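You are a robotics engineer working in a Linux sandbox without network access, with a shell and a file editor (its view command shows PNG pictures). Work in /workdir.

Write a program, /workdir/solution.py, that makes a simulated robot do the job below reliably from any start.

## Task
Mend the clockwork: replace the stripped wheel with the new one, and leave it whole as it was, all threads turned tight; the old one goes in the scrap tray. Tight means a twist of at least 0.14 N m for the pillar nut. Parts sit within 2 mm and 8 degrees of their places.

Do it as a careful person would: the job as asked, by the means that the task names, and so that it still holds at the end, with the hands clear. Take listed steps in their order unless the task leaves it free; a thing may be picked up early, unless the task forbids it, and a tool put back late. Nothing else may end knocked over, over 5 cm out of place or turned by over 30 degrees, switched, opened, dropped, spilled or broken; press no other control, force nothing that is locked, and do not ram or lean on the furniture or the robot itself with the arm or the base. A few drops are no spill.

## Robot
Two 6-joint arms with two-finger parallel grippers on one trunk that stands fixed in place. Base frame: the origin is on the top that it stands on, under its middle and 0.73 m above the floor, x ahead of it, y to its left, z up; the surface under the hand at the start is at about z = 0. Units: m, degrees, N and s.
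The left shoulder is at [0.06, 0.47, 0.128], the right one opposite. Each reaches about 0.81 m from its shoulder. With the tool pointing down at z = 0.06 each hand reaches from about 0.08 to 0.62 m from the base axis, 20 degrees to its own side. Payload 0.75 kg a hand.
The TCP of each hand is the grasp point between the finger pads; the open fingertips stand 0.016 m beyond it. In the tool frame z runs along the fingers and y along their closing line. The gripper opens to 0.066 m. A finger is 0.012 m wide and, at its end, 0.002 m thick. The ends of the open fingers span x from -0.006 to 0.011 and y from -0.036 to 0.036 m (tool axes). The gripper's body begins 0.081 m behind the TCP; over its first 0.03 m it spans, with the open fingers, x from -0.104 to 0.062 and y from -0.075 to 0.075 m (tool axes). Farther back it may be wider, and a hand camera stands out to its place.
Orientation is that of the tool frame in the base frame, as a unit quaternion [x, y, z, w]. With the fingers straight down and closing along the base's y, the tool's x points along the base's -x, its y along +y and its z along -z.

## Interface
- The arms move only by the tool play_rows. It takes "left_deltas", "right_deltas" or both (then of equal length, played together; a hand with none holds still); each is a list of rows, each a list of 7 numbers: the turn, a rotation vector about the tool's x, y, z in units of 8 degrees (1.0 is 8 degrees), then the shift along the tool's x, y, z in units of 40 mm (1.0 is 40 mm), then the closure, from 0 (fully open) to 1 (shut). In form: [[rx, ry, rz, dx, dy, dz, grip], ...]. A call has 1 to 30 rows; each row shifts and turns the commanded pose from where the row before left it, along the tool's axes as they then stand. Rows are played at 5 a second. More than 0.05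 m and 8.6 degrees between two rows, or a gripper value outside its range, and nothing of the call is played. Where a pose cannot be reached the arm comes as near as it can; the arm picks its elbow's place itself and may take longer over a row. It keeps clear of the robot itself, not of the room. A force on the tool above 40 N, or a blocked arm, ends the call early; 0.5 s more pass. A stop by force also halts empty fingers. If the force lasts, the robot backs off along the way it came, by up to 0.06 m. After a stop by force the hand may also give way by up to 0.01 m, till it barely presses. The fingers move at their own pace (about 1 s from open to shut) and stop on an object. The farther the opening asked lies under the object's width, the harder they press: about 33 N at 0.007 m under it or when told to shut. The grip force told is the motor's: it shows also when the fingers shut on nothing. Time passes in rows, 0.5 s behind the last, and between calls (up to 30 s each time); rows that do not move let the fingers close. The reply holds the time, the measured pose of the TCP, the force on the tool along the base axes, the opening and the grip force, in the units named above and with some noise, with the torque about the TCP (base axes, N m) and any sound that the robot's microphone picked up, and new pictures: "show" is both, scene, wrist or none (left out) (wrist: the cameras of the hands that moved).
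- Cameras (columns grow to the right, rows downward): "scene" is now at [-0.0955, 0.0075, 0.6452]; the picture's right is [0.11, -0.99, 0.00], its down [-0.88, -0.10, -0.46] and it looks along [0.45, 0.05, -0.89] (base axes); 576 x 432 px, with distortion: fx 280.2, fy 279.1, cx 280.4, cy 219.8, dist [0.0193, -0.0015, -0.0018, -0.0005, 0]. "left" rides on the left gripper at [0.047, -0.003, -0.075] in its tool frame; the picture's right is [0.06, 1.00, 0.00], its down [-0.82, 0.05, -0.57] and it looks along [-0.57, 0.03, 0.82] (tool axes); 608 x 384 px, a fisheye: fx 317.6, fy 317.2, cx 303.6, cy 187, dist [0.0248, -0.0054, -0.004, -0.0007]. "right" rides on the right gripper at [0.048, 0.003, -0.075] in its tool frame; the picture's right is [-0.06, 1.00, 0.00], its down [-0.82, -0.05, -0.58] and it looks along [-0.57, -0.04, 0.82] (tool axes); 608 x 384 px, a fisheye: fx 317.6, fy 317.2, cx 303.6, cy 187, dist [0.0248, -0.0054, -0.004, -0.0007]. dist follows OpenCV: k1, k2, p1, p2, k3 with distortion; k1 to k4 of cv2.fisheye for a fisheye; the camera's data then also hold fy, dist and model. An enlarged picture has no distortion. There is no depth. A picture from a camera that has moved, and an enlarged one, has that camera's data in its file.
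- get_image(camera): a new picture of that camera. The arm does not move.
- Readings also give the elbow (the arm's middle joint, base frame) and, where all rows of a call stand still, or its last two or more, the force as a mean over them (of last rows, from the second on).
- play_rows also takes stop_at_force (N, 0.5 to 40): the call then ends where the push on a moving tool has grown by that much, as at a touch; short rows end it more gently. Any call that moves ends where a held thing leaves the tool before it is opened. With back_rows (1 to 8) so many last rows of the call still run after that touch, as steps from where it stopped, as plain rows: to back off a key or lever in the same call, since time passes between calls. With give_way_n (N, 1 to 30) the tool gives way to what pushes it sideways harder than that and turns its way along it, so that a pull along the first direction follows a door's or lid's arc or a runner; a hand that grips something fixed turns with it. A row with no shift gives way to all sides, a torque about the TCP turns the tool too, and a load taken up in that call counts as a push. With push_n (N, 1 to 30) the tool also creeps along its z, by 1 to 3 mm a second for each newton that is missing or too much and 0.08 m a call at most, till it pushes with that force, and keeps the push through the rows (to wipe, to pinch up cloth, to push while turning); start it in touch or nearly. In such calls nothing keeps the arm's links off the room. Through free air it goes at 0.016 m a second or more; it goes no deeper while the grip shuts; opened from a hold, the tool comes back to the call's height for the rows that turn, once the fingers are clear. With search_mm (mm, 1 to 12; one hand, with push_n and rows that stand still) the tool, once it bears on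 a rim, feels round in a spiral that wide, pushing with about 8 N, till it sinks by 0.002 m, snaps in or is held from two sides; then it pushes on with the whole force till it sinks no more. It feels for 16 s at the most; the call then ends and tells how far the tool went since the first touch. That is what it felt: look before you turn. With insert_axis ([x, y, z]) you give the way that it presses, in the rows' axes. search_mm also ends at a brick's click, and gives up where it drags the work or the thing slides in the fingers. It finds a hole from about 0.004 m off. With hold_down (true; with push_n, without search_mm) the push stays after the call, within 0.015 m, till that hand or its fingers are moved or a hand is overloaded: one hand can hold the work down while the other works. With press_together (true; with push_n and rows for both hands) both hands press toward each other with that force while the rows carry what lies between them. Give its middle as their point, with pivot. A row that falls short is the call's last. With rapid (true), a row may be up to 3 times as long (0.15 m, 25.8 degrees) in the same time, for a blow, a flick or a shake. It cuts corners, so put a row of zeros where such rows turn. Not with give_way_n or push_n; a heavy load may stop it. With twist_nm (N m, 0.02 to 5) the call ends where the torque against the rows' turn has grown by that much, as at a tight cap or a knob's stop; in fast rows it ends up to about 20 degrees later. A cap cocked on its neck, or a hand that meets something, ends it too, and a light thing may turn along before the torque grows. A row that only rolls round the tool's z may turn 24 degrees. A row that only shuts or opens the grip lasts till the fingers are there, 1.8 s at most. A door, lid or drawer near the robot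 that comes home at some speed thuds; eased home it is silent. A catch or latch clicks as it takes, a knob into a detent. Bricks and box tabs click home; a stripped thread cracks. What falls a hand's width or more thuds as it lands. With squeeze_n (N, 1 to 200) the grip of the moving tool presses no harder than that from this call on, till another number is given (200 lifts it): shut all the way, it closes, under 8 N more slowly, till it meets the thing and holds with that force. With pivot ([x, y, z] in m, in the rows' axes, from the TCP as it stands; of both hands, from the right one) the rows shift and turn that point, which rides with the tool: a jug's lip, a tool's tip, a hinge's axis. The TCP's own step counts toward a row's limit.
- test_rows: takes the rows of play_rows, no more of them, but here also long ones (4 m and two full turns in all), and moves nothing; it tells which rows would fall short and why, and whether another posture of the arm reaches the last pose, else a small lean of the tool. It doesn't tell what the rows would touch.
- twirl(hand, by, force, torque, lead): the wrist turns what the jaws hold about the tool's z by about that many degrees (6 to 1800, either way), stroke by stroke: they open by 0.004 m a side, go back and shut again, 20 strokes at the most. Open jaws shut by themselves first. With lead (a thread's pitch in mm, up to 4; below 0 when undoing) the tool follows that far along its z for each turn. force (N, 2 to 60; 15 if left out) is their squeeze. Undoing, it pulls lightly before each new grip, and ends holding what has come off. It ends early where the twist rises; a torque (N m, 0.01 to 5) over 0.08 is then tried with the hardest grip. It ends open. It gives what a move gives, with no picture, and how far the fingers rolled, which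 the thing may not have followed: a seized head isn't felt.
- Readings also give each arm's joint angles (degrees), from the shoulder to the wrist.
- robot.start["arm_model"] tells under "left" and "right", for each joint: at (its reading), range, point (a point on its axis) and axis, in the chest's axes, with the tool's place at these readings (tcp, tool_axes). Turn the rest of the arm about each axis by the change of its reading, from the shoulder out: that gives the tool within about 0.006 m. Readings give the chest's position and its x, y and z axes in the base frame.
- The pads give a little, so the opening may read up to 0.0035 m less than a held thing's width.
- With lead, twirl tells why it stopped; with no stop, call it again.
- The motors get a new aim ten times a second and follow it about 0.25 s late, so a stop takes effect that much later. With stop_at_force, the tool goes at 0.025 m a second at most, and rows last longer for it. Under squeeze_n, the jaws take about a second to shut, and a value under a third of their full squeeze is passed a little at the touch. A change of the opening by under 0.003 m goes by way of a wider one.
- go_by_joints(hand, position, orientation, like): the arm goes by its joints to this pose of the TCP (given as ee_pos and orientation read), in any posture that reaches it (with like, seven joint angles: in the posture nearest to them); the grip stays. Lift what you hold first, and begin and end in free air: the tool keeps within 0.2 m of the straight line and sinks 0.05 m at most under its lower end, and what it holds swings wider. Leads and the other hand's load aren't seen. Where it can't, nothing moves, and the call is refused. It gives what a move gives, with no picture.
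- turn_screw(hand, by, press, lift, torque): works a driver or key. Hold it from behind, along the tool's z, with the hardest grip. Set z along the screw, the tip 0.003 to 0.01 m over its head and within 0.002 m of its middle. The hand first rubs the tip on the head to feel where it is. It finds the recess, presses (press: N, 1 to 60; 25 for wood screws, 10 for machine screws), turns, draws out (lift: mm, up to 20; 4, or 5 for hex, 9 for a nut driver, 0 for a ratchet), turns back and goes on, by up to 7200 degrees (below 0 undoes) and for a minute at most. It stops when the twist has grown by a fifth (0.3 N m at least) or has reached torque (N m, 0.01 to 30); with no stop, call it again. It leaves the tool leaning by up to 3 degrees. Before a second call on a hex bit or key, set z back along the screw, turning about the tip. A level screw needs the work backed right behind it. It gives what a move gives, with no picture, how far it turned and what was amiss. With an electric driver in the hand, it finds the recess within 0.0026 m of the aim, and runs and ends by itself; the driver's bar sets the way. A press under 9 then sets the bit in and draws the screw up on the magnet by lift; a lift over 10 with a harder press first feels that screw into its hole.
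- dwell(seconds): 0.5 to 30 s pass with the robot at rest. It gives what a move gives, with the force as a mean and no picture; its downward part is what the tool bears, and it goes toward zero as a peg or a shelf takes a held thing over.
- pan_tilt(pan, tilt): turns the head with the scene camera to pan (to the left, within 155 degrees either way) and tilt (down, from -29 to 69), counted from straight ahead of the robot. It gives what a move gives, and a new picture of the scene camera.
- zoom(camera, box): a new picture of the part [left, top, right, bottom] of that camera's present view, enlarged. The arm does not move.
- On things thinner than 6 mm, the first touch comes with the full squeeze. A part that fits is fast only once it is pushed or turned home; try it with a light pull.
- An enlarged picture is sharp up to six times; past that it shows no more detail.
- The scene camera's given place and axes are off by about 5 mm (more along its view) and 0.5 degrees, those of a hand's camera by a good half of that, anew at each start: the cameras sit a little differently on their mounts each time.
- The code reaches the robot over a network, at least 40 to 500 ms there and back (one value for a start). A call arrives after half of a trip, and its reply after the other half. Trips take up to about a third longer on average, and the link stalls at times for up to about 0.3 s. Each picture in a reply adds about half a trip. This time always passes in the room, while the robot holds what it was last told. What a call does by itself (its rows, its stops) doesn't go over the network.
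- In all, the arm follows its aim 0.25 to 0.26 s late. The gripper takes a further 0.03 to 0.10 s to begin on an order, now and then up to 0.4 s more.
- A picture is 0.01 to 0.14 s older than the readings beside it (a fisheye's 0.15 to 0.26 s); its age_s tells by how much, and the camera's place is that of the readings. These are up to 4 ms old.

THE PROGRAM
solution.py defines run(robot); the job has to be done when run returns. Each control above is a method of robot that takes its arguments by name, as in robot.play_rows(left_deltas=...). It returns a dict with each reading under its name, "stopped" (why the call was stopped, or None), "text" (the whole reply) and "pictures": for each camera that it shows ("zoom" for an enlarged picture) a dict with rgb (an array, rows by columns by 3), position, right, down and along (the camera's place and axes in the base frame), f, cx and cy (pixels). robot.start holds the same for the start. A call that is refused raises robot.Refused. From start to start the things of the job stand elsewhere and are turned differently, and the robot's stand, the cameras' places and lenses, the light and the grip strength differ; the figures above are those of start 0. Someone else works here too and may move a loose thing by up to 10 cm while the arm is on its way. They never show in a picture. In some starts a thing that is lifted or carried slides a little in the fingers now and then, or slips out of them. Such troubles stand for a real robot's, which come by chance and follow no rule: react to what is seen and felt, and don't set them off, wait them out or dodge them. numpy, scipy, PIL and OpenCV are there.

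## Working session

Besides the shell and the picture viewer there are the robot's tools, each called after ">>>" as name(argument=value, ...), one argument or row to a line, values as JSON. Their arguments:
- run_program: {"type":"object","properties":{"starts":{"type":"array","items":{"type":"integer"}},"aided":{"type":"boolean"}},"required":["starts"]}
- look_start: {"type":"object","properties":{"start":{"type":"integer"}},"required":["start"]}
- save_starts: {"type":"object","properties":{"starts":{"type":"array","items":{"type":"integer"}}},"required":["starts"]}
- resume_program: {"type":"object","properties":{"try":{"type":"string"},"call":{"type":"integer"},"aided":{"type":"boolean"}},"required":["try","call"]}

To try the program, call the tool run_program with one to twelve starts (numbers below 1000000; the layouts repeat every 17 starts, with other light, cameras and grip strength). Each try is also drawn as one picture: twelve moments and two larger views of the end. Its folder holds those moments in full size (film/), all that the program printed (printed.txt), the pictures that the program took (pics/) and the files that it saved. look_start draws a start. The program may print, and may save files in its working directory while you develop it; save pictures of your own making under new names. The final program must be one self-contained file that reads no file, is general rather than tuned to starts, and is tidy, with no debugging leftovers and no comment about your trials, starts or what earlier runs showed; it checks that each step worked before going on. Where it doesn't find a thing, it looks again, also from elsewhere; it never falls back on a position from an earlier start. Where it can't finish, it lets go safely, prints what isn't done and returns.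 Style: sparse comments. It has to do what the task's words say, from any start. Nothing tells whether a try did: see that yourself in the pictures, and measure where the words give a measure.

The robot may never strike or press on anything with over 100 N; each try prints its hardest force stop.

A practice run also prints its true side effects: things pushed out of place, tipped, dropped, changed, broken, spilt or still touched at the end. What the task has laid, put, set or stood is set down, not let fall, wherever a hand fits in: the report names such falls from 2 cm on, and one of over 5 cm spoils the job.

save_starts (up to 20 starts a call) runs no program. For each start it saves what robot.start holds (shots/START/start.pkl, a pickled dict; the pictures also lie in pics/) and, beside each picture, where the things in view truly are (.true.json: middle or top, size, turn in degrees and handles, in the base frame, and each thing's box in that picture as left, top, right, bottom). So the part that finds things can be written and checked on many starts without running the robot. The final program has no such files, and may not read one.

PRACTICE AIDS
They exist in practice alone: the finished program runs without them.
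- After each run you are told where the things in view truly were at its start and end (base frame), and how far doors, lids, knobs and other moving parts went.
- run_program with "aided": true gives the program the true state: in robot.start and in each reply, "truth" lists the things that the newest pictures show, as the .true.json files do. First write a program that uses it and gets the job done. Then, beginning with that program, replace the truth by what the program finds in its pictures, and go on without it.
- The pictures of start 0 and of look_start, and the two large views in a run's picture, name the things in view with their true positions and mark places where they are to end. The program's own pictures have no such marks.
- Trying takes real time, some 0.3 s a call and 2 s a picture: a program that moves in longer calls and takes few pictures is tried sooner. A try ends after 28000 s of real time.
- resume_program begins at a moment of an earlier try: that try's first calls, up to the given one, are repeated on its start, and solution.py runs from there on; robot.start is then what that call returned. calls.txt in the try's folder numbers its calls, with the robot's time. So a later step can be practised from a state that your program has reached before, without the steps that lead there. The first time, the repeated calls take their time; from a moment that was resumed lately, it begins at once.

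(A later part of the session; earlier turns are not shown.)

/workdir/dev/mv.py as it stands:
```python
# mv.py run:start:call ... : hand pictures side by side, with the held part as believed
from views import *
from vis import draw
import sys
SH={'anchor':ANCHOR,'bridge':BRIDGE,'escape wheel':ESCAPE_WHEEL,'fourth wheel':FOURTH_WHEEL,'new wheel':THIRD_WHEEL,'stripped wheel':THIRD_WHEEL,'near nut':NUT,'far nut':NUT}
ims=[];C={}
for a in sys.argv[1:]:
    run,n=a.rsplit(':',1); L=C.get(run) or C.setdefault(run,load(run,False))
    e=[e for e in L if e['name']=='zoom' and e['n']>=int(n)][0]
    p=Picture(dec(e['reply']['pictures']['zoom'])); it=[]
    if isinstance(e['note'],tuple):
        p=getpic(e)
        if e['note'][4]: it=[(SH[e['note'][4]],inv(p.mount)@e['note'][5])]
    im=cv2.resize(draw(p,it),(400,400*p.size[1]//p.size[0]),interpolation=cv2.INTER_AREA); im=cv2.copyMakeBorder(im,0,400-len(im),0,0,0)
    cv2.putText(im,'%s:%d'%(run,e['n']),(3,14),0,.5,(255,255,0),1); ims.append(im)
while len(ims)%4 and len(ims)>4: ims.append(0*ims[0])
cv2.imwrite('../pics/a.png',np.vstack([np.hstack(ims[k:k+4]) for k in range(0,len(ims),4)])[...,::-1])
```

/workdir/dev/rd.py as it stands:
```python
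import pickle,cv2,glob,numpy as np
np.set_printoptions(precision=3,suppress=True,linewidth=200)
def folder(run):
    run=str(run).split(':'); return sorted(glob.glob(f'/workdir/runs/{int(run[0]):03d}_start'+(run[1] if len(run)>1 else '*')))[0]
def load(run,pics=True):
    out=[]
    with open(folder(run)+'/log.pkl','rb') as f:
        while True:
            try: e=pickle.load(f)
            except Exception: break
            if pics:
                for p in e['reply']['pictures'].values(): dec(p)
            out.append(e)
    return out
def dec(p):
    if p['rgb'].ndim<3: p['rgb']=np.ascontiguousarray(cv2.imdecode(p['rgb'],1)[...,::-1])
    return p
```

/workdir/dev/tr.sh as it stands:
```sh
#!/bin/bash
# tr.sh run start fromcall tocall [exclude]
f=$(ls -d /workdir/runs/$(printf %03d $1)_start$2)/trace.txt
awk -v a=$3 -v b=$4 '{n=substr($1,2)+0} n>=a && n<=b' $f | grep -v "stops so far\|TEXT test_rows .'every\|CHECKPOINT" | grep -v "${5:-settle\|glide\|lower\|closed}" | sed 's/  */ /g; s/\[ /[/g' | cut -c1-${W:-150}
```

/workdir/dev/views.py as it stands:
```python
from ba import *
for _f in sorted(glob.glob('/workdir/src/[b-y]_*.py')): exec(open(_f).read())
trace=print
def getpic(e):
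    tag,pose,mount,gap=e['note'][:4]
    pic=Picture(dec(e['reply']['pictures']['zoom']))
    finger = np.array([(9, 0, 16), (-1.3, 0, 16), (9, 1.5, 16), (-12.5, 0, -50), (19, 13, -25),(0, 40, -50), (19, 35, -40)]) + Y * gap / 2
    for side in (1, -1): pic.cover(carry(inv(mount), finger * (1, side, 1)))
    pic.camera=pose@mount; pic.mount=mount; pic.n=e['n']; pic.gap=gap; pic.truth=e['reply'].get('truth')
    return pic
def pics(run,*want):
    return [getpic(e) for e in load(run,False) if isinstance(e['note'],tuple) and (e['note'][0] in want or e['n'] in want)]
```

```bash
cd /workdir/dev; W=150 ./tr.sh 29 75 221 240 "TRUE|true|test_rows" | head -40; python3 - <<'E'
from rd import *
L=load('29:75',False)
for e in L:
    if 219<e['n']<241 and e['name']=='play_rows':
        r=e['reply']; t=[t for t in r.get('truth') or [] if t['name']=='train bridge' and 'centre' in t]; f=[t for t in r.get('truth') or [] if t['name']=='brass frame' and 'centre' in t]
        print(e['n'],r['right_ee_pos'],r['right_ft_force'],r['right_wrist_torque'],t and (t[0]['centre'],t[0]['yaw'],t[0]['tilt']),f and (f[0]['centre'],f[0]['tilt']))
E
python3 mv.py 29:75:224 29:75:228 29:75:232 29:75:236
```

```text
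[221] fix 0.66 [0.05 -0.16 0.32 0.03 0.06 -0.04]
[222] closed bridge 24.40
[224] held bridge 0.59 [0.01 -0.26 0.01 -0.18 -0.2 0.03] 0.60 [0.01 -0.26 -0.01 -0.38 -0.27 0.04] 24.40
[224] fix 0.67 [0.4 0.67 -0.51 -0.13 0.27 0.14]
[224] slid [4.2 4.08] 6.40 -0.34 0.67
[226] held bridge 0.53 [-0.03 -0.02 -0.29 -0.14 -0.76 0.04] 0.53 [-0.04 -0. -0.34 -0.3 -0.96 0.02] 24.40
[226] fix 0.67 [-0.02 -0.06 -0.05 0.06 0. 0.03]
[226] slid [6.08 5.37] 9.24 -1.10 0.65
[228] held bridge 0.41 [0.02 -0.01 -0.45 0.05 -1.85 -0.1 ] 0.52 [-0. 0.1 -1.34 -0.14 -3.56 -0.25] 24.40
[228] fix 0.66 [-0.06 0.23 0.15 -0.05 0.09 0.09]
[228] slid [14.88 9.99] 5.82 -4.65 0.49
[230] held bridge 0.41 [-0.11 0.08 -0.14 0.02 -1.52 -0.35] 0.52 [-0.03 0.19 -1.29 -0.07 -3.62 -0.51] 24.40
[230] fix 0.69 [0.01 -0.01 0.12 -0.05 -0.18 -0.1 ]
[230] slid [14.45 10.2 ] 7.20 -8.26 0.13
[232] held bridge 0.41 [-0.2 -0.11 -0.14 -0.01 -1.97 -0.07] 0.54 [0.09 0.16 -1.56 -0.04 -4.33 -0.37] 24.40
[232] fix 0.70 [-0.15 -0.09 0.02 -0.07 0.05 0.06]
[232] slid [16.11 10.83] 7.19 -12.59 0.02
[234] held bridge 0.42 [-0.3 0.11 -0.68 -0.03 -1.87 -0.37] 0.57 [0.28 0.11 -1.78 -0.04 -5.4 -0.3 ] 24.40
[234] fix 0.70 [0.14 0.05 0.07 0.04 -0.05 -0.08]
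[234] slid [17.49 10.75] 6.79 -17.99 -0.22
[236] held bridge 0.38 [-0.82 0.81 -0.45 0.04 -0.77 -2.78] 0.53 [-0.51 1.16 -0.89 0.18 -1.87 -3.28] 24.60
[236] fix 0.72 [-1.17 -2.51 -1.02 0.05 -0.08 0.08]
[236] slid [14. 11.3] 8.14 -19.79 0.53
[237] TEXT play_rows ['right hand out of reach, approached as far as the arm can: row 3 (row 3: the arm is stretched; short by 0.003 m and 1.0 degrees
[237] TROUBLE the right arm is at the end of its reach
[237] TRUE new wheel [167. -152. 21.] [0. 41.] -49.00 0
[237] TRUE fourth wheel [180. 44. 40.] [19. 61.] -90.00 0
[237] TRUE escape wheel [172. 26. 40.] [19. 61.] -90.00 0
[237] TRUE blue anchor [173. 11. 40.] [19. 61.] -89.00 1
[237] TRUE train bridge [161. 24. 69.] [66. 73.] -88.00 3
[237] TRUE pillar nut [265. -33. 5.] [0. 9.] -23.00 0
[237] TRUE pillar nut [224. -82. 5.] [0. 9.] -24.00 0
[237] TRUE stripped wheel [171. 65. 40.] [19. 61.] -90.00 0
[237] TRUE arbor block [31. -171. 9.] [0. 18.] -85.00 0
[237] TRUE scrap tray [76. 292. 11.] [0. 22.] -98.00 0
[239] === DROP bridge [154.19 -46.81 136.85] [-21.69 -122.62 136.85]
[240] TEXT play_rows ['heard: thud'] None
220 [0.1733, 0.0444, 0.0737] [0.9, -0.4, 1.4] [0.02, 0.06, 0.1] ([0.163, 0.026, 0.057], -90.0, 1) ([0.171, 0.065, 0.043], 0)
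222 [0.1727, 0.0428, 0.0712] [-1.4, -6.6, 1.8] [0.08, -0.05, 0.07] ([0.164, 0.026, 0.057], -90.0, 1) ([0.171, 0.065, 0.043], 0)
223 [0.1718, 0.0421, 0.0759] [-1.5, -3.9, -4.9] [0.21, -0.09, -0.1] ([0.163, 0.025, 0.062], -90.0, 2) ([0.171, 0.065, 0.043], 0)
225 [0.1717, 0.0421, 0.0777] [0.1, -0.1, -6.4] [0.25, -0.01, 0.05] ([0.163, 0.025, 0.063], -90.0, 1) ([0.171, 0.065, 0.043], 0)
227 [0.1714, 0.0417, 0.0852] [-0.1, -3.3, -4.5] [0.19, -0.03, 0.12] ([0.162, 0.025, 0.07], -90.0, 4) ([0.171, 0.065, 0.043], 0)
229 [0.1714, 0.0422, 0.0847] [-2.0, -11.5, -3.4] [0.17, -0.11, 0.08] ([0.163, 0.025, 0.069], -90.0, 3) ([0.171, 0.065, 0.043], 0)
231 [0.1717, 0.0427, 0.0858] [-2.3, -13.8, -3.1] [0.22, -0.06, 0.05] ([0.163, 0.025, 0.07], -90.0, 5) ([0.171, 0.065, 0.043], 0)
233 [0.1721, 0.0429, 0.0865] [-2.7, -15.0, -3.4] [0.2, -0.01, 0.09] ([0.163, 0.025, 0.071], -90.0, 6) ([0.171, 0.065, 0.043], 0)
235 [0.1717, 0.0446, 0.0842] [-1.7, -10.4, -2.1] [0.16, -0.02, 0.13] ([0.161, 0.024, 0.069], -88.0, 3) ([0.171, 0.065, 0.043], 0)
237 [0.1718, 0.0455, 0.0844] [-1.3, -2.7, -0.8] [0.3, -0.09, 0.12] ([0.161, 0.024, 0.069], -88.0, 3) ([0.171, 0.065, 0.043], 0)
238 [0.1715, 0.0419, 0.0818] [0.9, 1.9, -4.0] [-0.04, 0.09, 0.11] ([0.162, 0.026, 0.075], -88.0, 6) ([0.171, 0.065, 0.043], 0)
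239 [0.1584, -0.0388, 0.152] [3.0, 13.6, 1.1] [-0.05, 0.02, 0.1] ([0.15, -0.056, 0.138], -91.0, 3) ([0.171, 0.065, 0.043], 0)
240 [0.1584, -0.0391, 0.1527] [2.8, 12.2, 0.3] [0.01, 0.04, 0.09] ([0.157, -0.06, 0.013], -87.0, 14) ([0.171, 0.065, 0.043], 0)
```

```bash
cd /workdir/dev; W=130 ./tr.sh 29 78 309 318 "TRUE|true|test_rows|oblong" | head -14; W=130 ./tr.sh 29 78 318 611 "TRUE|true|test_rows|oblong" | grep -E "easiest|hunt" | cut -c1-90 | head -16; python3 mv.py 29:78:312 29:78:344 29:78:349 29:73:809 29:73:813 29:73:245 29:73:252 29:73:451
```

```text
[309] true [56. -96. 4.] 6
[309] hunt bridge [107.96 -123.2 12. ] 0.96 [62.36 -95.54 3.22] 2.95 174.41
[309] === PHASE back
[309] === STEP 8 put_back bridge
[310] easiest 0 [70.6 -72.38 15. ] 101.92 0.00 11.80
[312] glide [71.35 -69.78 56.82] 99.81 [-0.02 -0.43 1.29 -0.02 -0.26 0.4 ] [-1. 1. 1. -1. -1. 1.]
[313] see bridge 0.71 [-0.72 1.38 2.97 -0.14 -0.6 -0.3 ] [61.88 -54.91 2.97] 0.61 11.63
[313] settle [-1.66 -1.37 -24.67 -0.7 -0.3 1.81] 2.15 [0.2 -0.95 0.68 -0.16 -0.16 0.49] 2.90
[314] settle [0.23 -1.8 -9.73 -0.37 -0.53 -0.05] 1.81 [0.2 -0.94 0.74 -0.1 -0.14 0.45] 2.90
[315] settle [0.05 -0.54 -4.15 0.29 -0.61 -0.19] 0.54 [0.2 -0.82 0.74 -0.15 -0.11 0.56] 4.00
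[316] settle [-0.02 -0.55 -4.14 -0.12 -0.56 -0.11] 0.55 [0.2 -0.82 0.88 -0.15 -0.35 0.6 ] 5.60
[317] settle [0.06 -0.57 -4.12 -0.2 -0.49 -0.1 ] 0.57 [0.2 -0.64 0.88 -0.15 -0.36 0.61] 7.60
[318] TROUBLE something is in the way of the right hand
[318] TRUE new wheel [275. -150. 21.] [0. 41.] -88.00 0
[327] easiest 3 [71.35 -79.32 17.79] 101.63 29.75 15.59
[342] easiest 0 [69.54 -70.21 18.32] 101.45 1.16 15.00
[361] easiest 3 [71.16 -79.5 17.92] 101.61 29.89 15.59
[376] easiest 0 [69.02 -70.25 18.05] 101.54 3.02 14.92
[395] easiest 5 [70.47 -78.13 18.65] -78.32 3.60 14.76
[411] easiest 3 [70.5 -79.59 17.22] 101.80 29.37 18.39
[429] easiest 0 [68.79 -71.03 18.74] 101.72 5.42 15.63
[450] easiest 5 [70. -78.37 18.64] -78.34 5.97 14.79
[469] easiest 9 [71.67 -85.76 14.61] -78.25 30.14 14.00
[490] easiest 3 [70.21 -79.39 18.66] 101.69 30.36 20.00
[511] easiest 0 [68.37 -70.95 18.46] 101.70 6.44 15.01
[527] easiest 5 [69.64 -78.56 18.57] -78.33 6.76 14.84
[547] easiest 9 [72.35 -86.03 14.84] -77.96 30.13 12.39
[563] easiest 3 [70.02 -79.6 18.47] 101.80 30.39 20.00
[582] easiest 9 [71.81 -85.32 14.96] -78.31 30.53 14.00
[604] easiest 3 [69.92 -79.37 18.62] 101.77 30.54 20.00
```

View /workdir/pics/a.png

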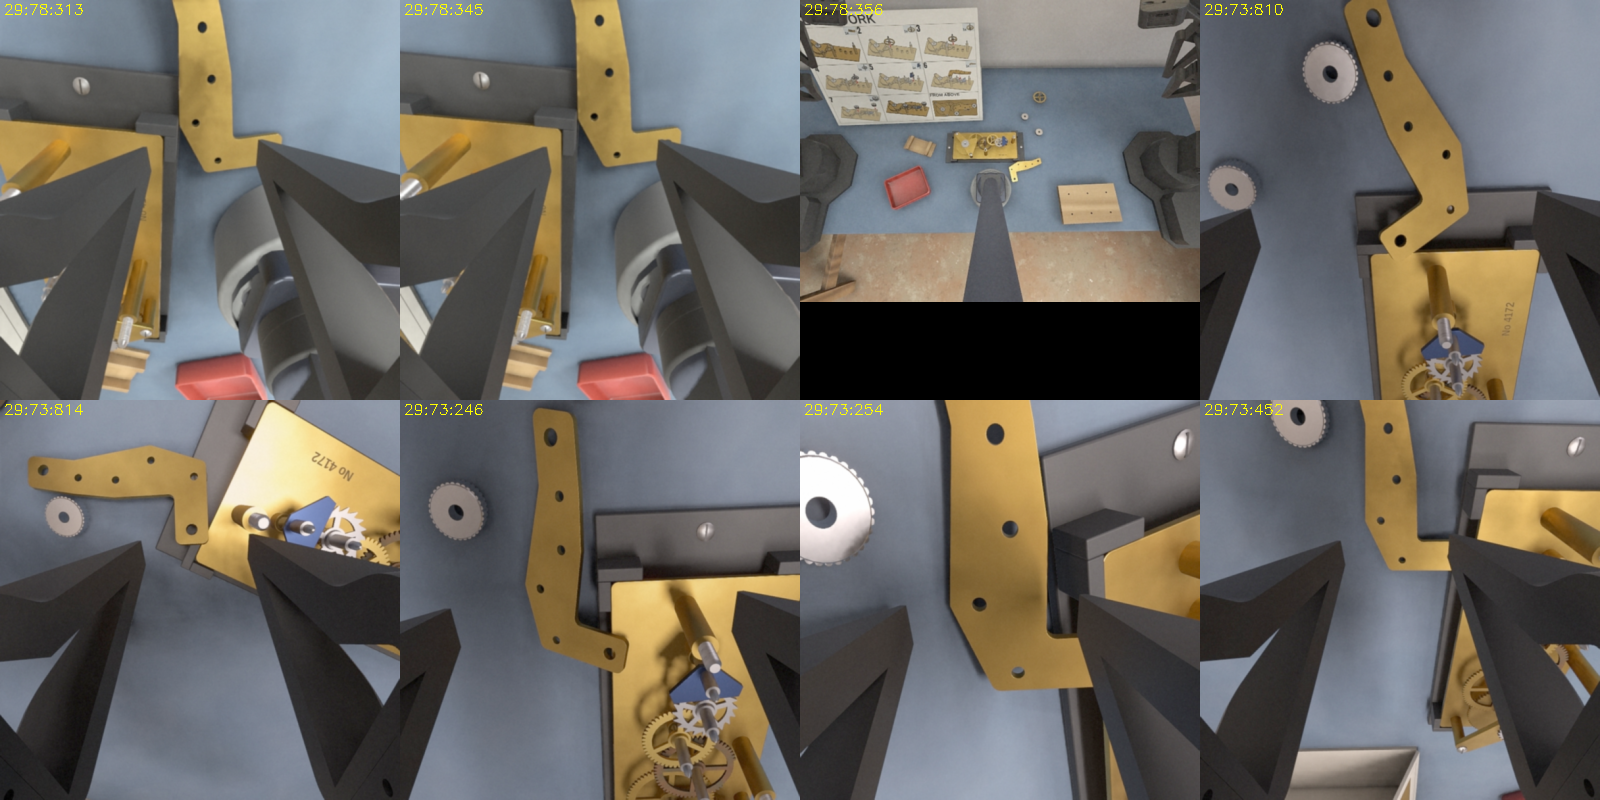

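```bash
cd /workdir; ls; wc -l src/*.py; cat src/e_parts.py
```

```text
dev
pics
runs
shots
solution.py
src
src_v018
src_v021
src_v022
src_v024
src_v027
start0
  481 src/a_core.py
   71 src/b_model.py
  315 src/c_arm.py
  149 src/d_bench.py
  157 src/e_parts.py
  803 src/f_job.py
   10 src/z_run.py
 1986 total


# ---------------------------------------------------------------- things and parts

class Thing:
    """Something that lies on the bench, on another thing, or in a hand. Its place may be unknown."""

    astray = seated = False

    def __init__(self, name, shapes, on, local=None):
        self.name, self.shapes, self.on, self.local = name, shapes, on, local
        self.lost = local is None
        self.corners = np.concatenate([points for shape in shapes for points in shape.corners()])

    @property
    def pose(self):
        return self.on.pose @ self.local

    def put(self, on, pose):
        self.on, self.local, self.lost = on, inv(on.pose) @ pose, False

    def is_under(self, point):
        return not self.lost and (np.abs(carry(inv(self.pose), point)) < self.corners.max(0))[:2].all()


class Part(Thing):
    """A part of the clockwork. It is pinched at hold, and its guides enter its seat from entry above."""

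    facing, grip_yaws, leans, twists, guides, steepest = 90, [0], [0], [0], [(0, 0, 0)], 20

    def __init__(self, name, shapes, frame, home):
        super().__init__(name, shapes, frame, home)
        self.home, self.seated, self.failed_grips = home, True, []
        self.middle = (self.corners.min(0) + self.corners.max(0)) / 2
        self.radius = np.linalg.norm(self.corners - self.middle, axis=1).max()

    @property
    def at(self):
        return carry(self.pose, self.middle)

    @property
    def lean(self):
        """The lean of the hand that holds the part upright."""
        return float(np.degrees(np.arctan2(-self.local[0, 2], -self.local[2, 2])))

    @property
    def is_held_square(self):
        return abs(self.lean) < 19

    def credit(self, T):
        """How much a match counts for in this pose before the camera."""
        return 1.0

    def hold_near(self, point):
        return self.hold

    def grounded(self, T, along=Z):
        return shift(*-along / along[2] * carry(T, self.corners)[:, 2].min()) @ T

    def above_ground(self, T, eye):
        """One view tells depth poorly: a pose under the table is drawn up along the line of sight."""
        return max(T, self.grounded(T, eye - carry(T, self.middle)), key=lambda pose: pose[2, 3])

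    def at_rest(self, T):
        """The nearest pose in which the part could lie on a level face."""
        tip = min((tilt - tilt_of(T) for tilt in self.resting_tilts), key=abs)
        return moved(T @ shift(*self.middle), np.r_[0, 0, 0, tip * unit(np.cross(Z, T[:3, 2]))]) @ shift(*-self.middle)

    def grips(self):
        """Hand poses for taking the part, each with a measure of how awkward the hold is."""
        pose, tilt = self.pose, tilt_of(self.pose)
        if tilt < self.steepest:
            return [(abs(lean - 1) / 6 + min(abs(wrap(yaw, self.period)), self.period / 8) / 6,
                     pose @ pinch_at(self.hold, self.facing + yaw, lean))
                    for yaw in self.grip_yaws for lean in self.leans]
        options, ground = [], carry(pose, self.corners)[:, 2].min()
        skews = range(-165, 181, 15) if tilt > 160 else (0, 15, -15, 30, -30)
        for side, lean, skew in product((1, -1), range(-36, 49, 6), skews):
            slant, hand = abs(tilt + side * lean), hand_down(0, 0, 0, heading(side * pose[:3, 2]) + skew, lean)
            hand = shift(*self.slanted_hold(slant, hand[:3, 2])) @ hand @ shift(*-PINCH)
            too_low = max(0, ground + 0.7 - carry(hand, FINGER[0])[:, 2].min())
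            cost = slant / 6 + 8 * (slant > 49) + max(0, slant - 138) + 20 * abs(hand[:3, 1] @ pose[:3, 2])
            options.append((cost, shift(z=too_low) @ hand))
        return options

    def wrist_side(self, T):
        """The way that the wrist has to lean in order to right the part from this pose."""
        return T[:3, 2]

    def slanted_hold(self, slant, along):
        """Where fingers end that point along this way, at this slant to the part's axis."""
        return self.at + 4 * along


class Nut(Part):
    OVER = shift(z=NUT_HEIGHT) @ turn(X, 180)
    hold, width, leans = 3.0 * Z, 18.5, [0, 24, -24]
    period, entry, grip_yaws, resting_tilts = 12, STUD_TOP - THREAD_TOP, range(0, 360, 12), (0, 90, 180)

    def __init__(self, name, frame, at):
        super().__init__(name, NUT, frame, shift(*at, BRIDGE_TOP))

    @property
    def opening(self):
        return 26.0 if self.astray else 32.0

    def put(self, on, pose):
        """Both faces look alike, so the nut is taken to have turned the least, or tipped the way it moved."""
        up, tipped = self.pose[:3, 2], carry(pose, self.middle) - self.at
        up = up - 0.5 * Z * np.sign(tipped[:2] @ up[:2]) * (abs(up[2]) < 0.5 < abs(pose[2, 2]))
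        super().put(on, pose if pose[:3, 2] @ up > 0 else pose @ self.OVER)


class Bridge(Part):
    hold, width, opening = np.array([4.5, -21, -1.0]), 24.0, 40.0
    period, entry, guides = 360, STUD_TOP - BRIDGE_LOW, lifted(PILLARS, 0)
    grip_yaws, leans, steepest, resting_tilts = [0, 180], [0, 15, -15, 30, -30], 181, (0, 180)
    short_arm = np.array([-20.5, -1.7, -1.0])  # a second hold, for where the first leaves the hand no room

    def __init__(self, frame):
        super().__init__("bridge", BRIDGE, frame, shift(z=BRIDGE_LOW))

    @property
    def is_held_square(self):
        return super().is_held_square and self.local[0, 1] < -0.7

    def credit(self, T):
        """Seen edge on, it would match any straight edge."""
        return min(1.0, 0.25 + 1.5 * abs(T[:3, 2] @ unit(T[:3, 3])))

    def hold_near(self, point):
        return min(self.hold, self.short_arm, key=lambda hold: norm(hold - point))

    def wrist_side(self, T):
        return -T[:3, 0]

    def grips(self):
        if tilt_of(self.pose) > 90:  # with the first of these it can be stood on its edge and tipped over
            return [(20 * (lean > 145), self.pose @ pinch_at(self.short_arm + 5 * Z, 0, lean))
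                    for lean in (145, 165, 180, 195, 210)]
        return super().grips() + [(8 + abs(lean) / 6, self.pose @ pinch_at(self.short_arm, yaw, lean))
                                  for yaw in (0, 180) for lean in self.leans]


class Arbor(Part):
    width, opening, entry = 3.4, 20.0, BUSH_TOP - PLATE_TOP
    grip_yaws, leans, twists = range(0, 360, 6), [0, 12, -12, 25, -25], [0, -8, 8, -16, 16]

    def __init__(self, name, shapes, frame, bush, hold, period, resting_tilts):
        super().__init__(name, shapes, frame, shift(*BUSHES[bush], PLATE_TOP))
        self.hold, self.period, self.resting_tilts = hold * Z, period, resting_tilts
        self.facing = 132 if period == 360 else 90

    def slanted_hold(self, slant, along):
        if slant < 44:
            return carry(self.pose, self.hold + (1 + slant / 12) * Z)
        return carry(self.pose, self.hold + 6 * Z if slant < 94 else 4 * Z) + 3 * along
```

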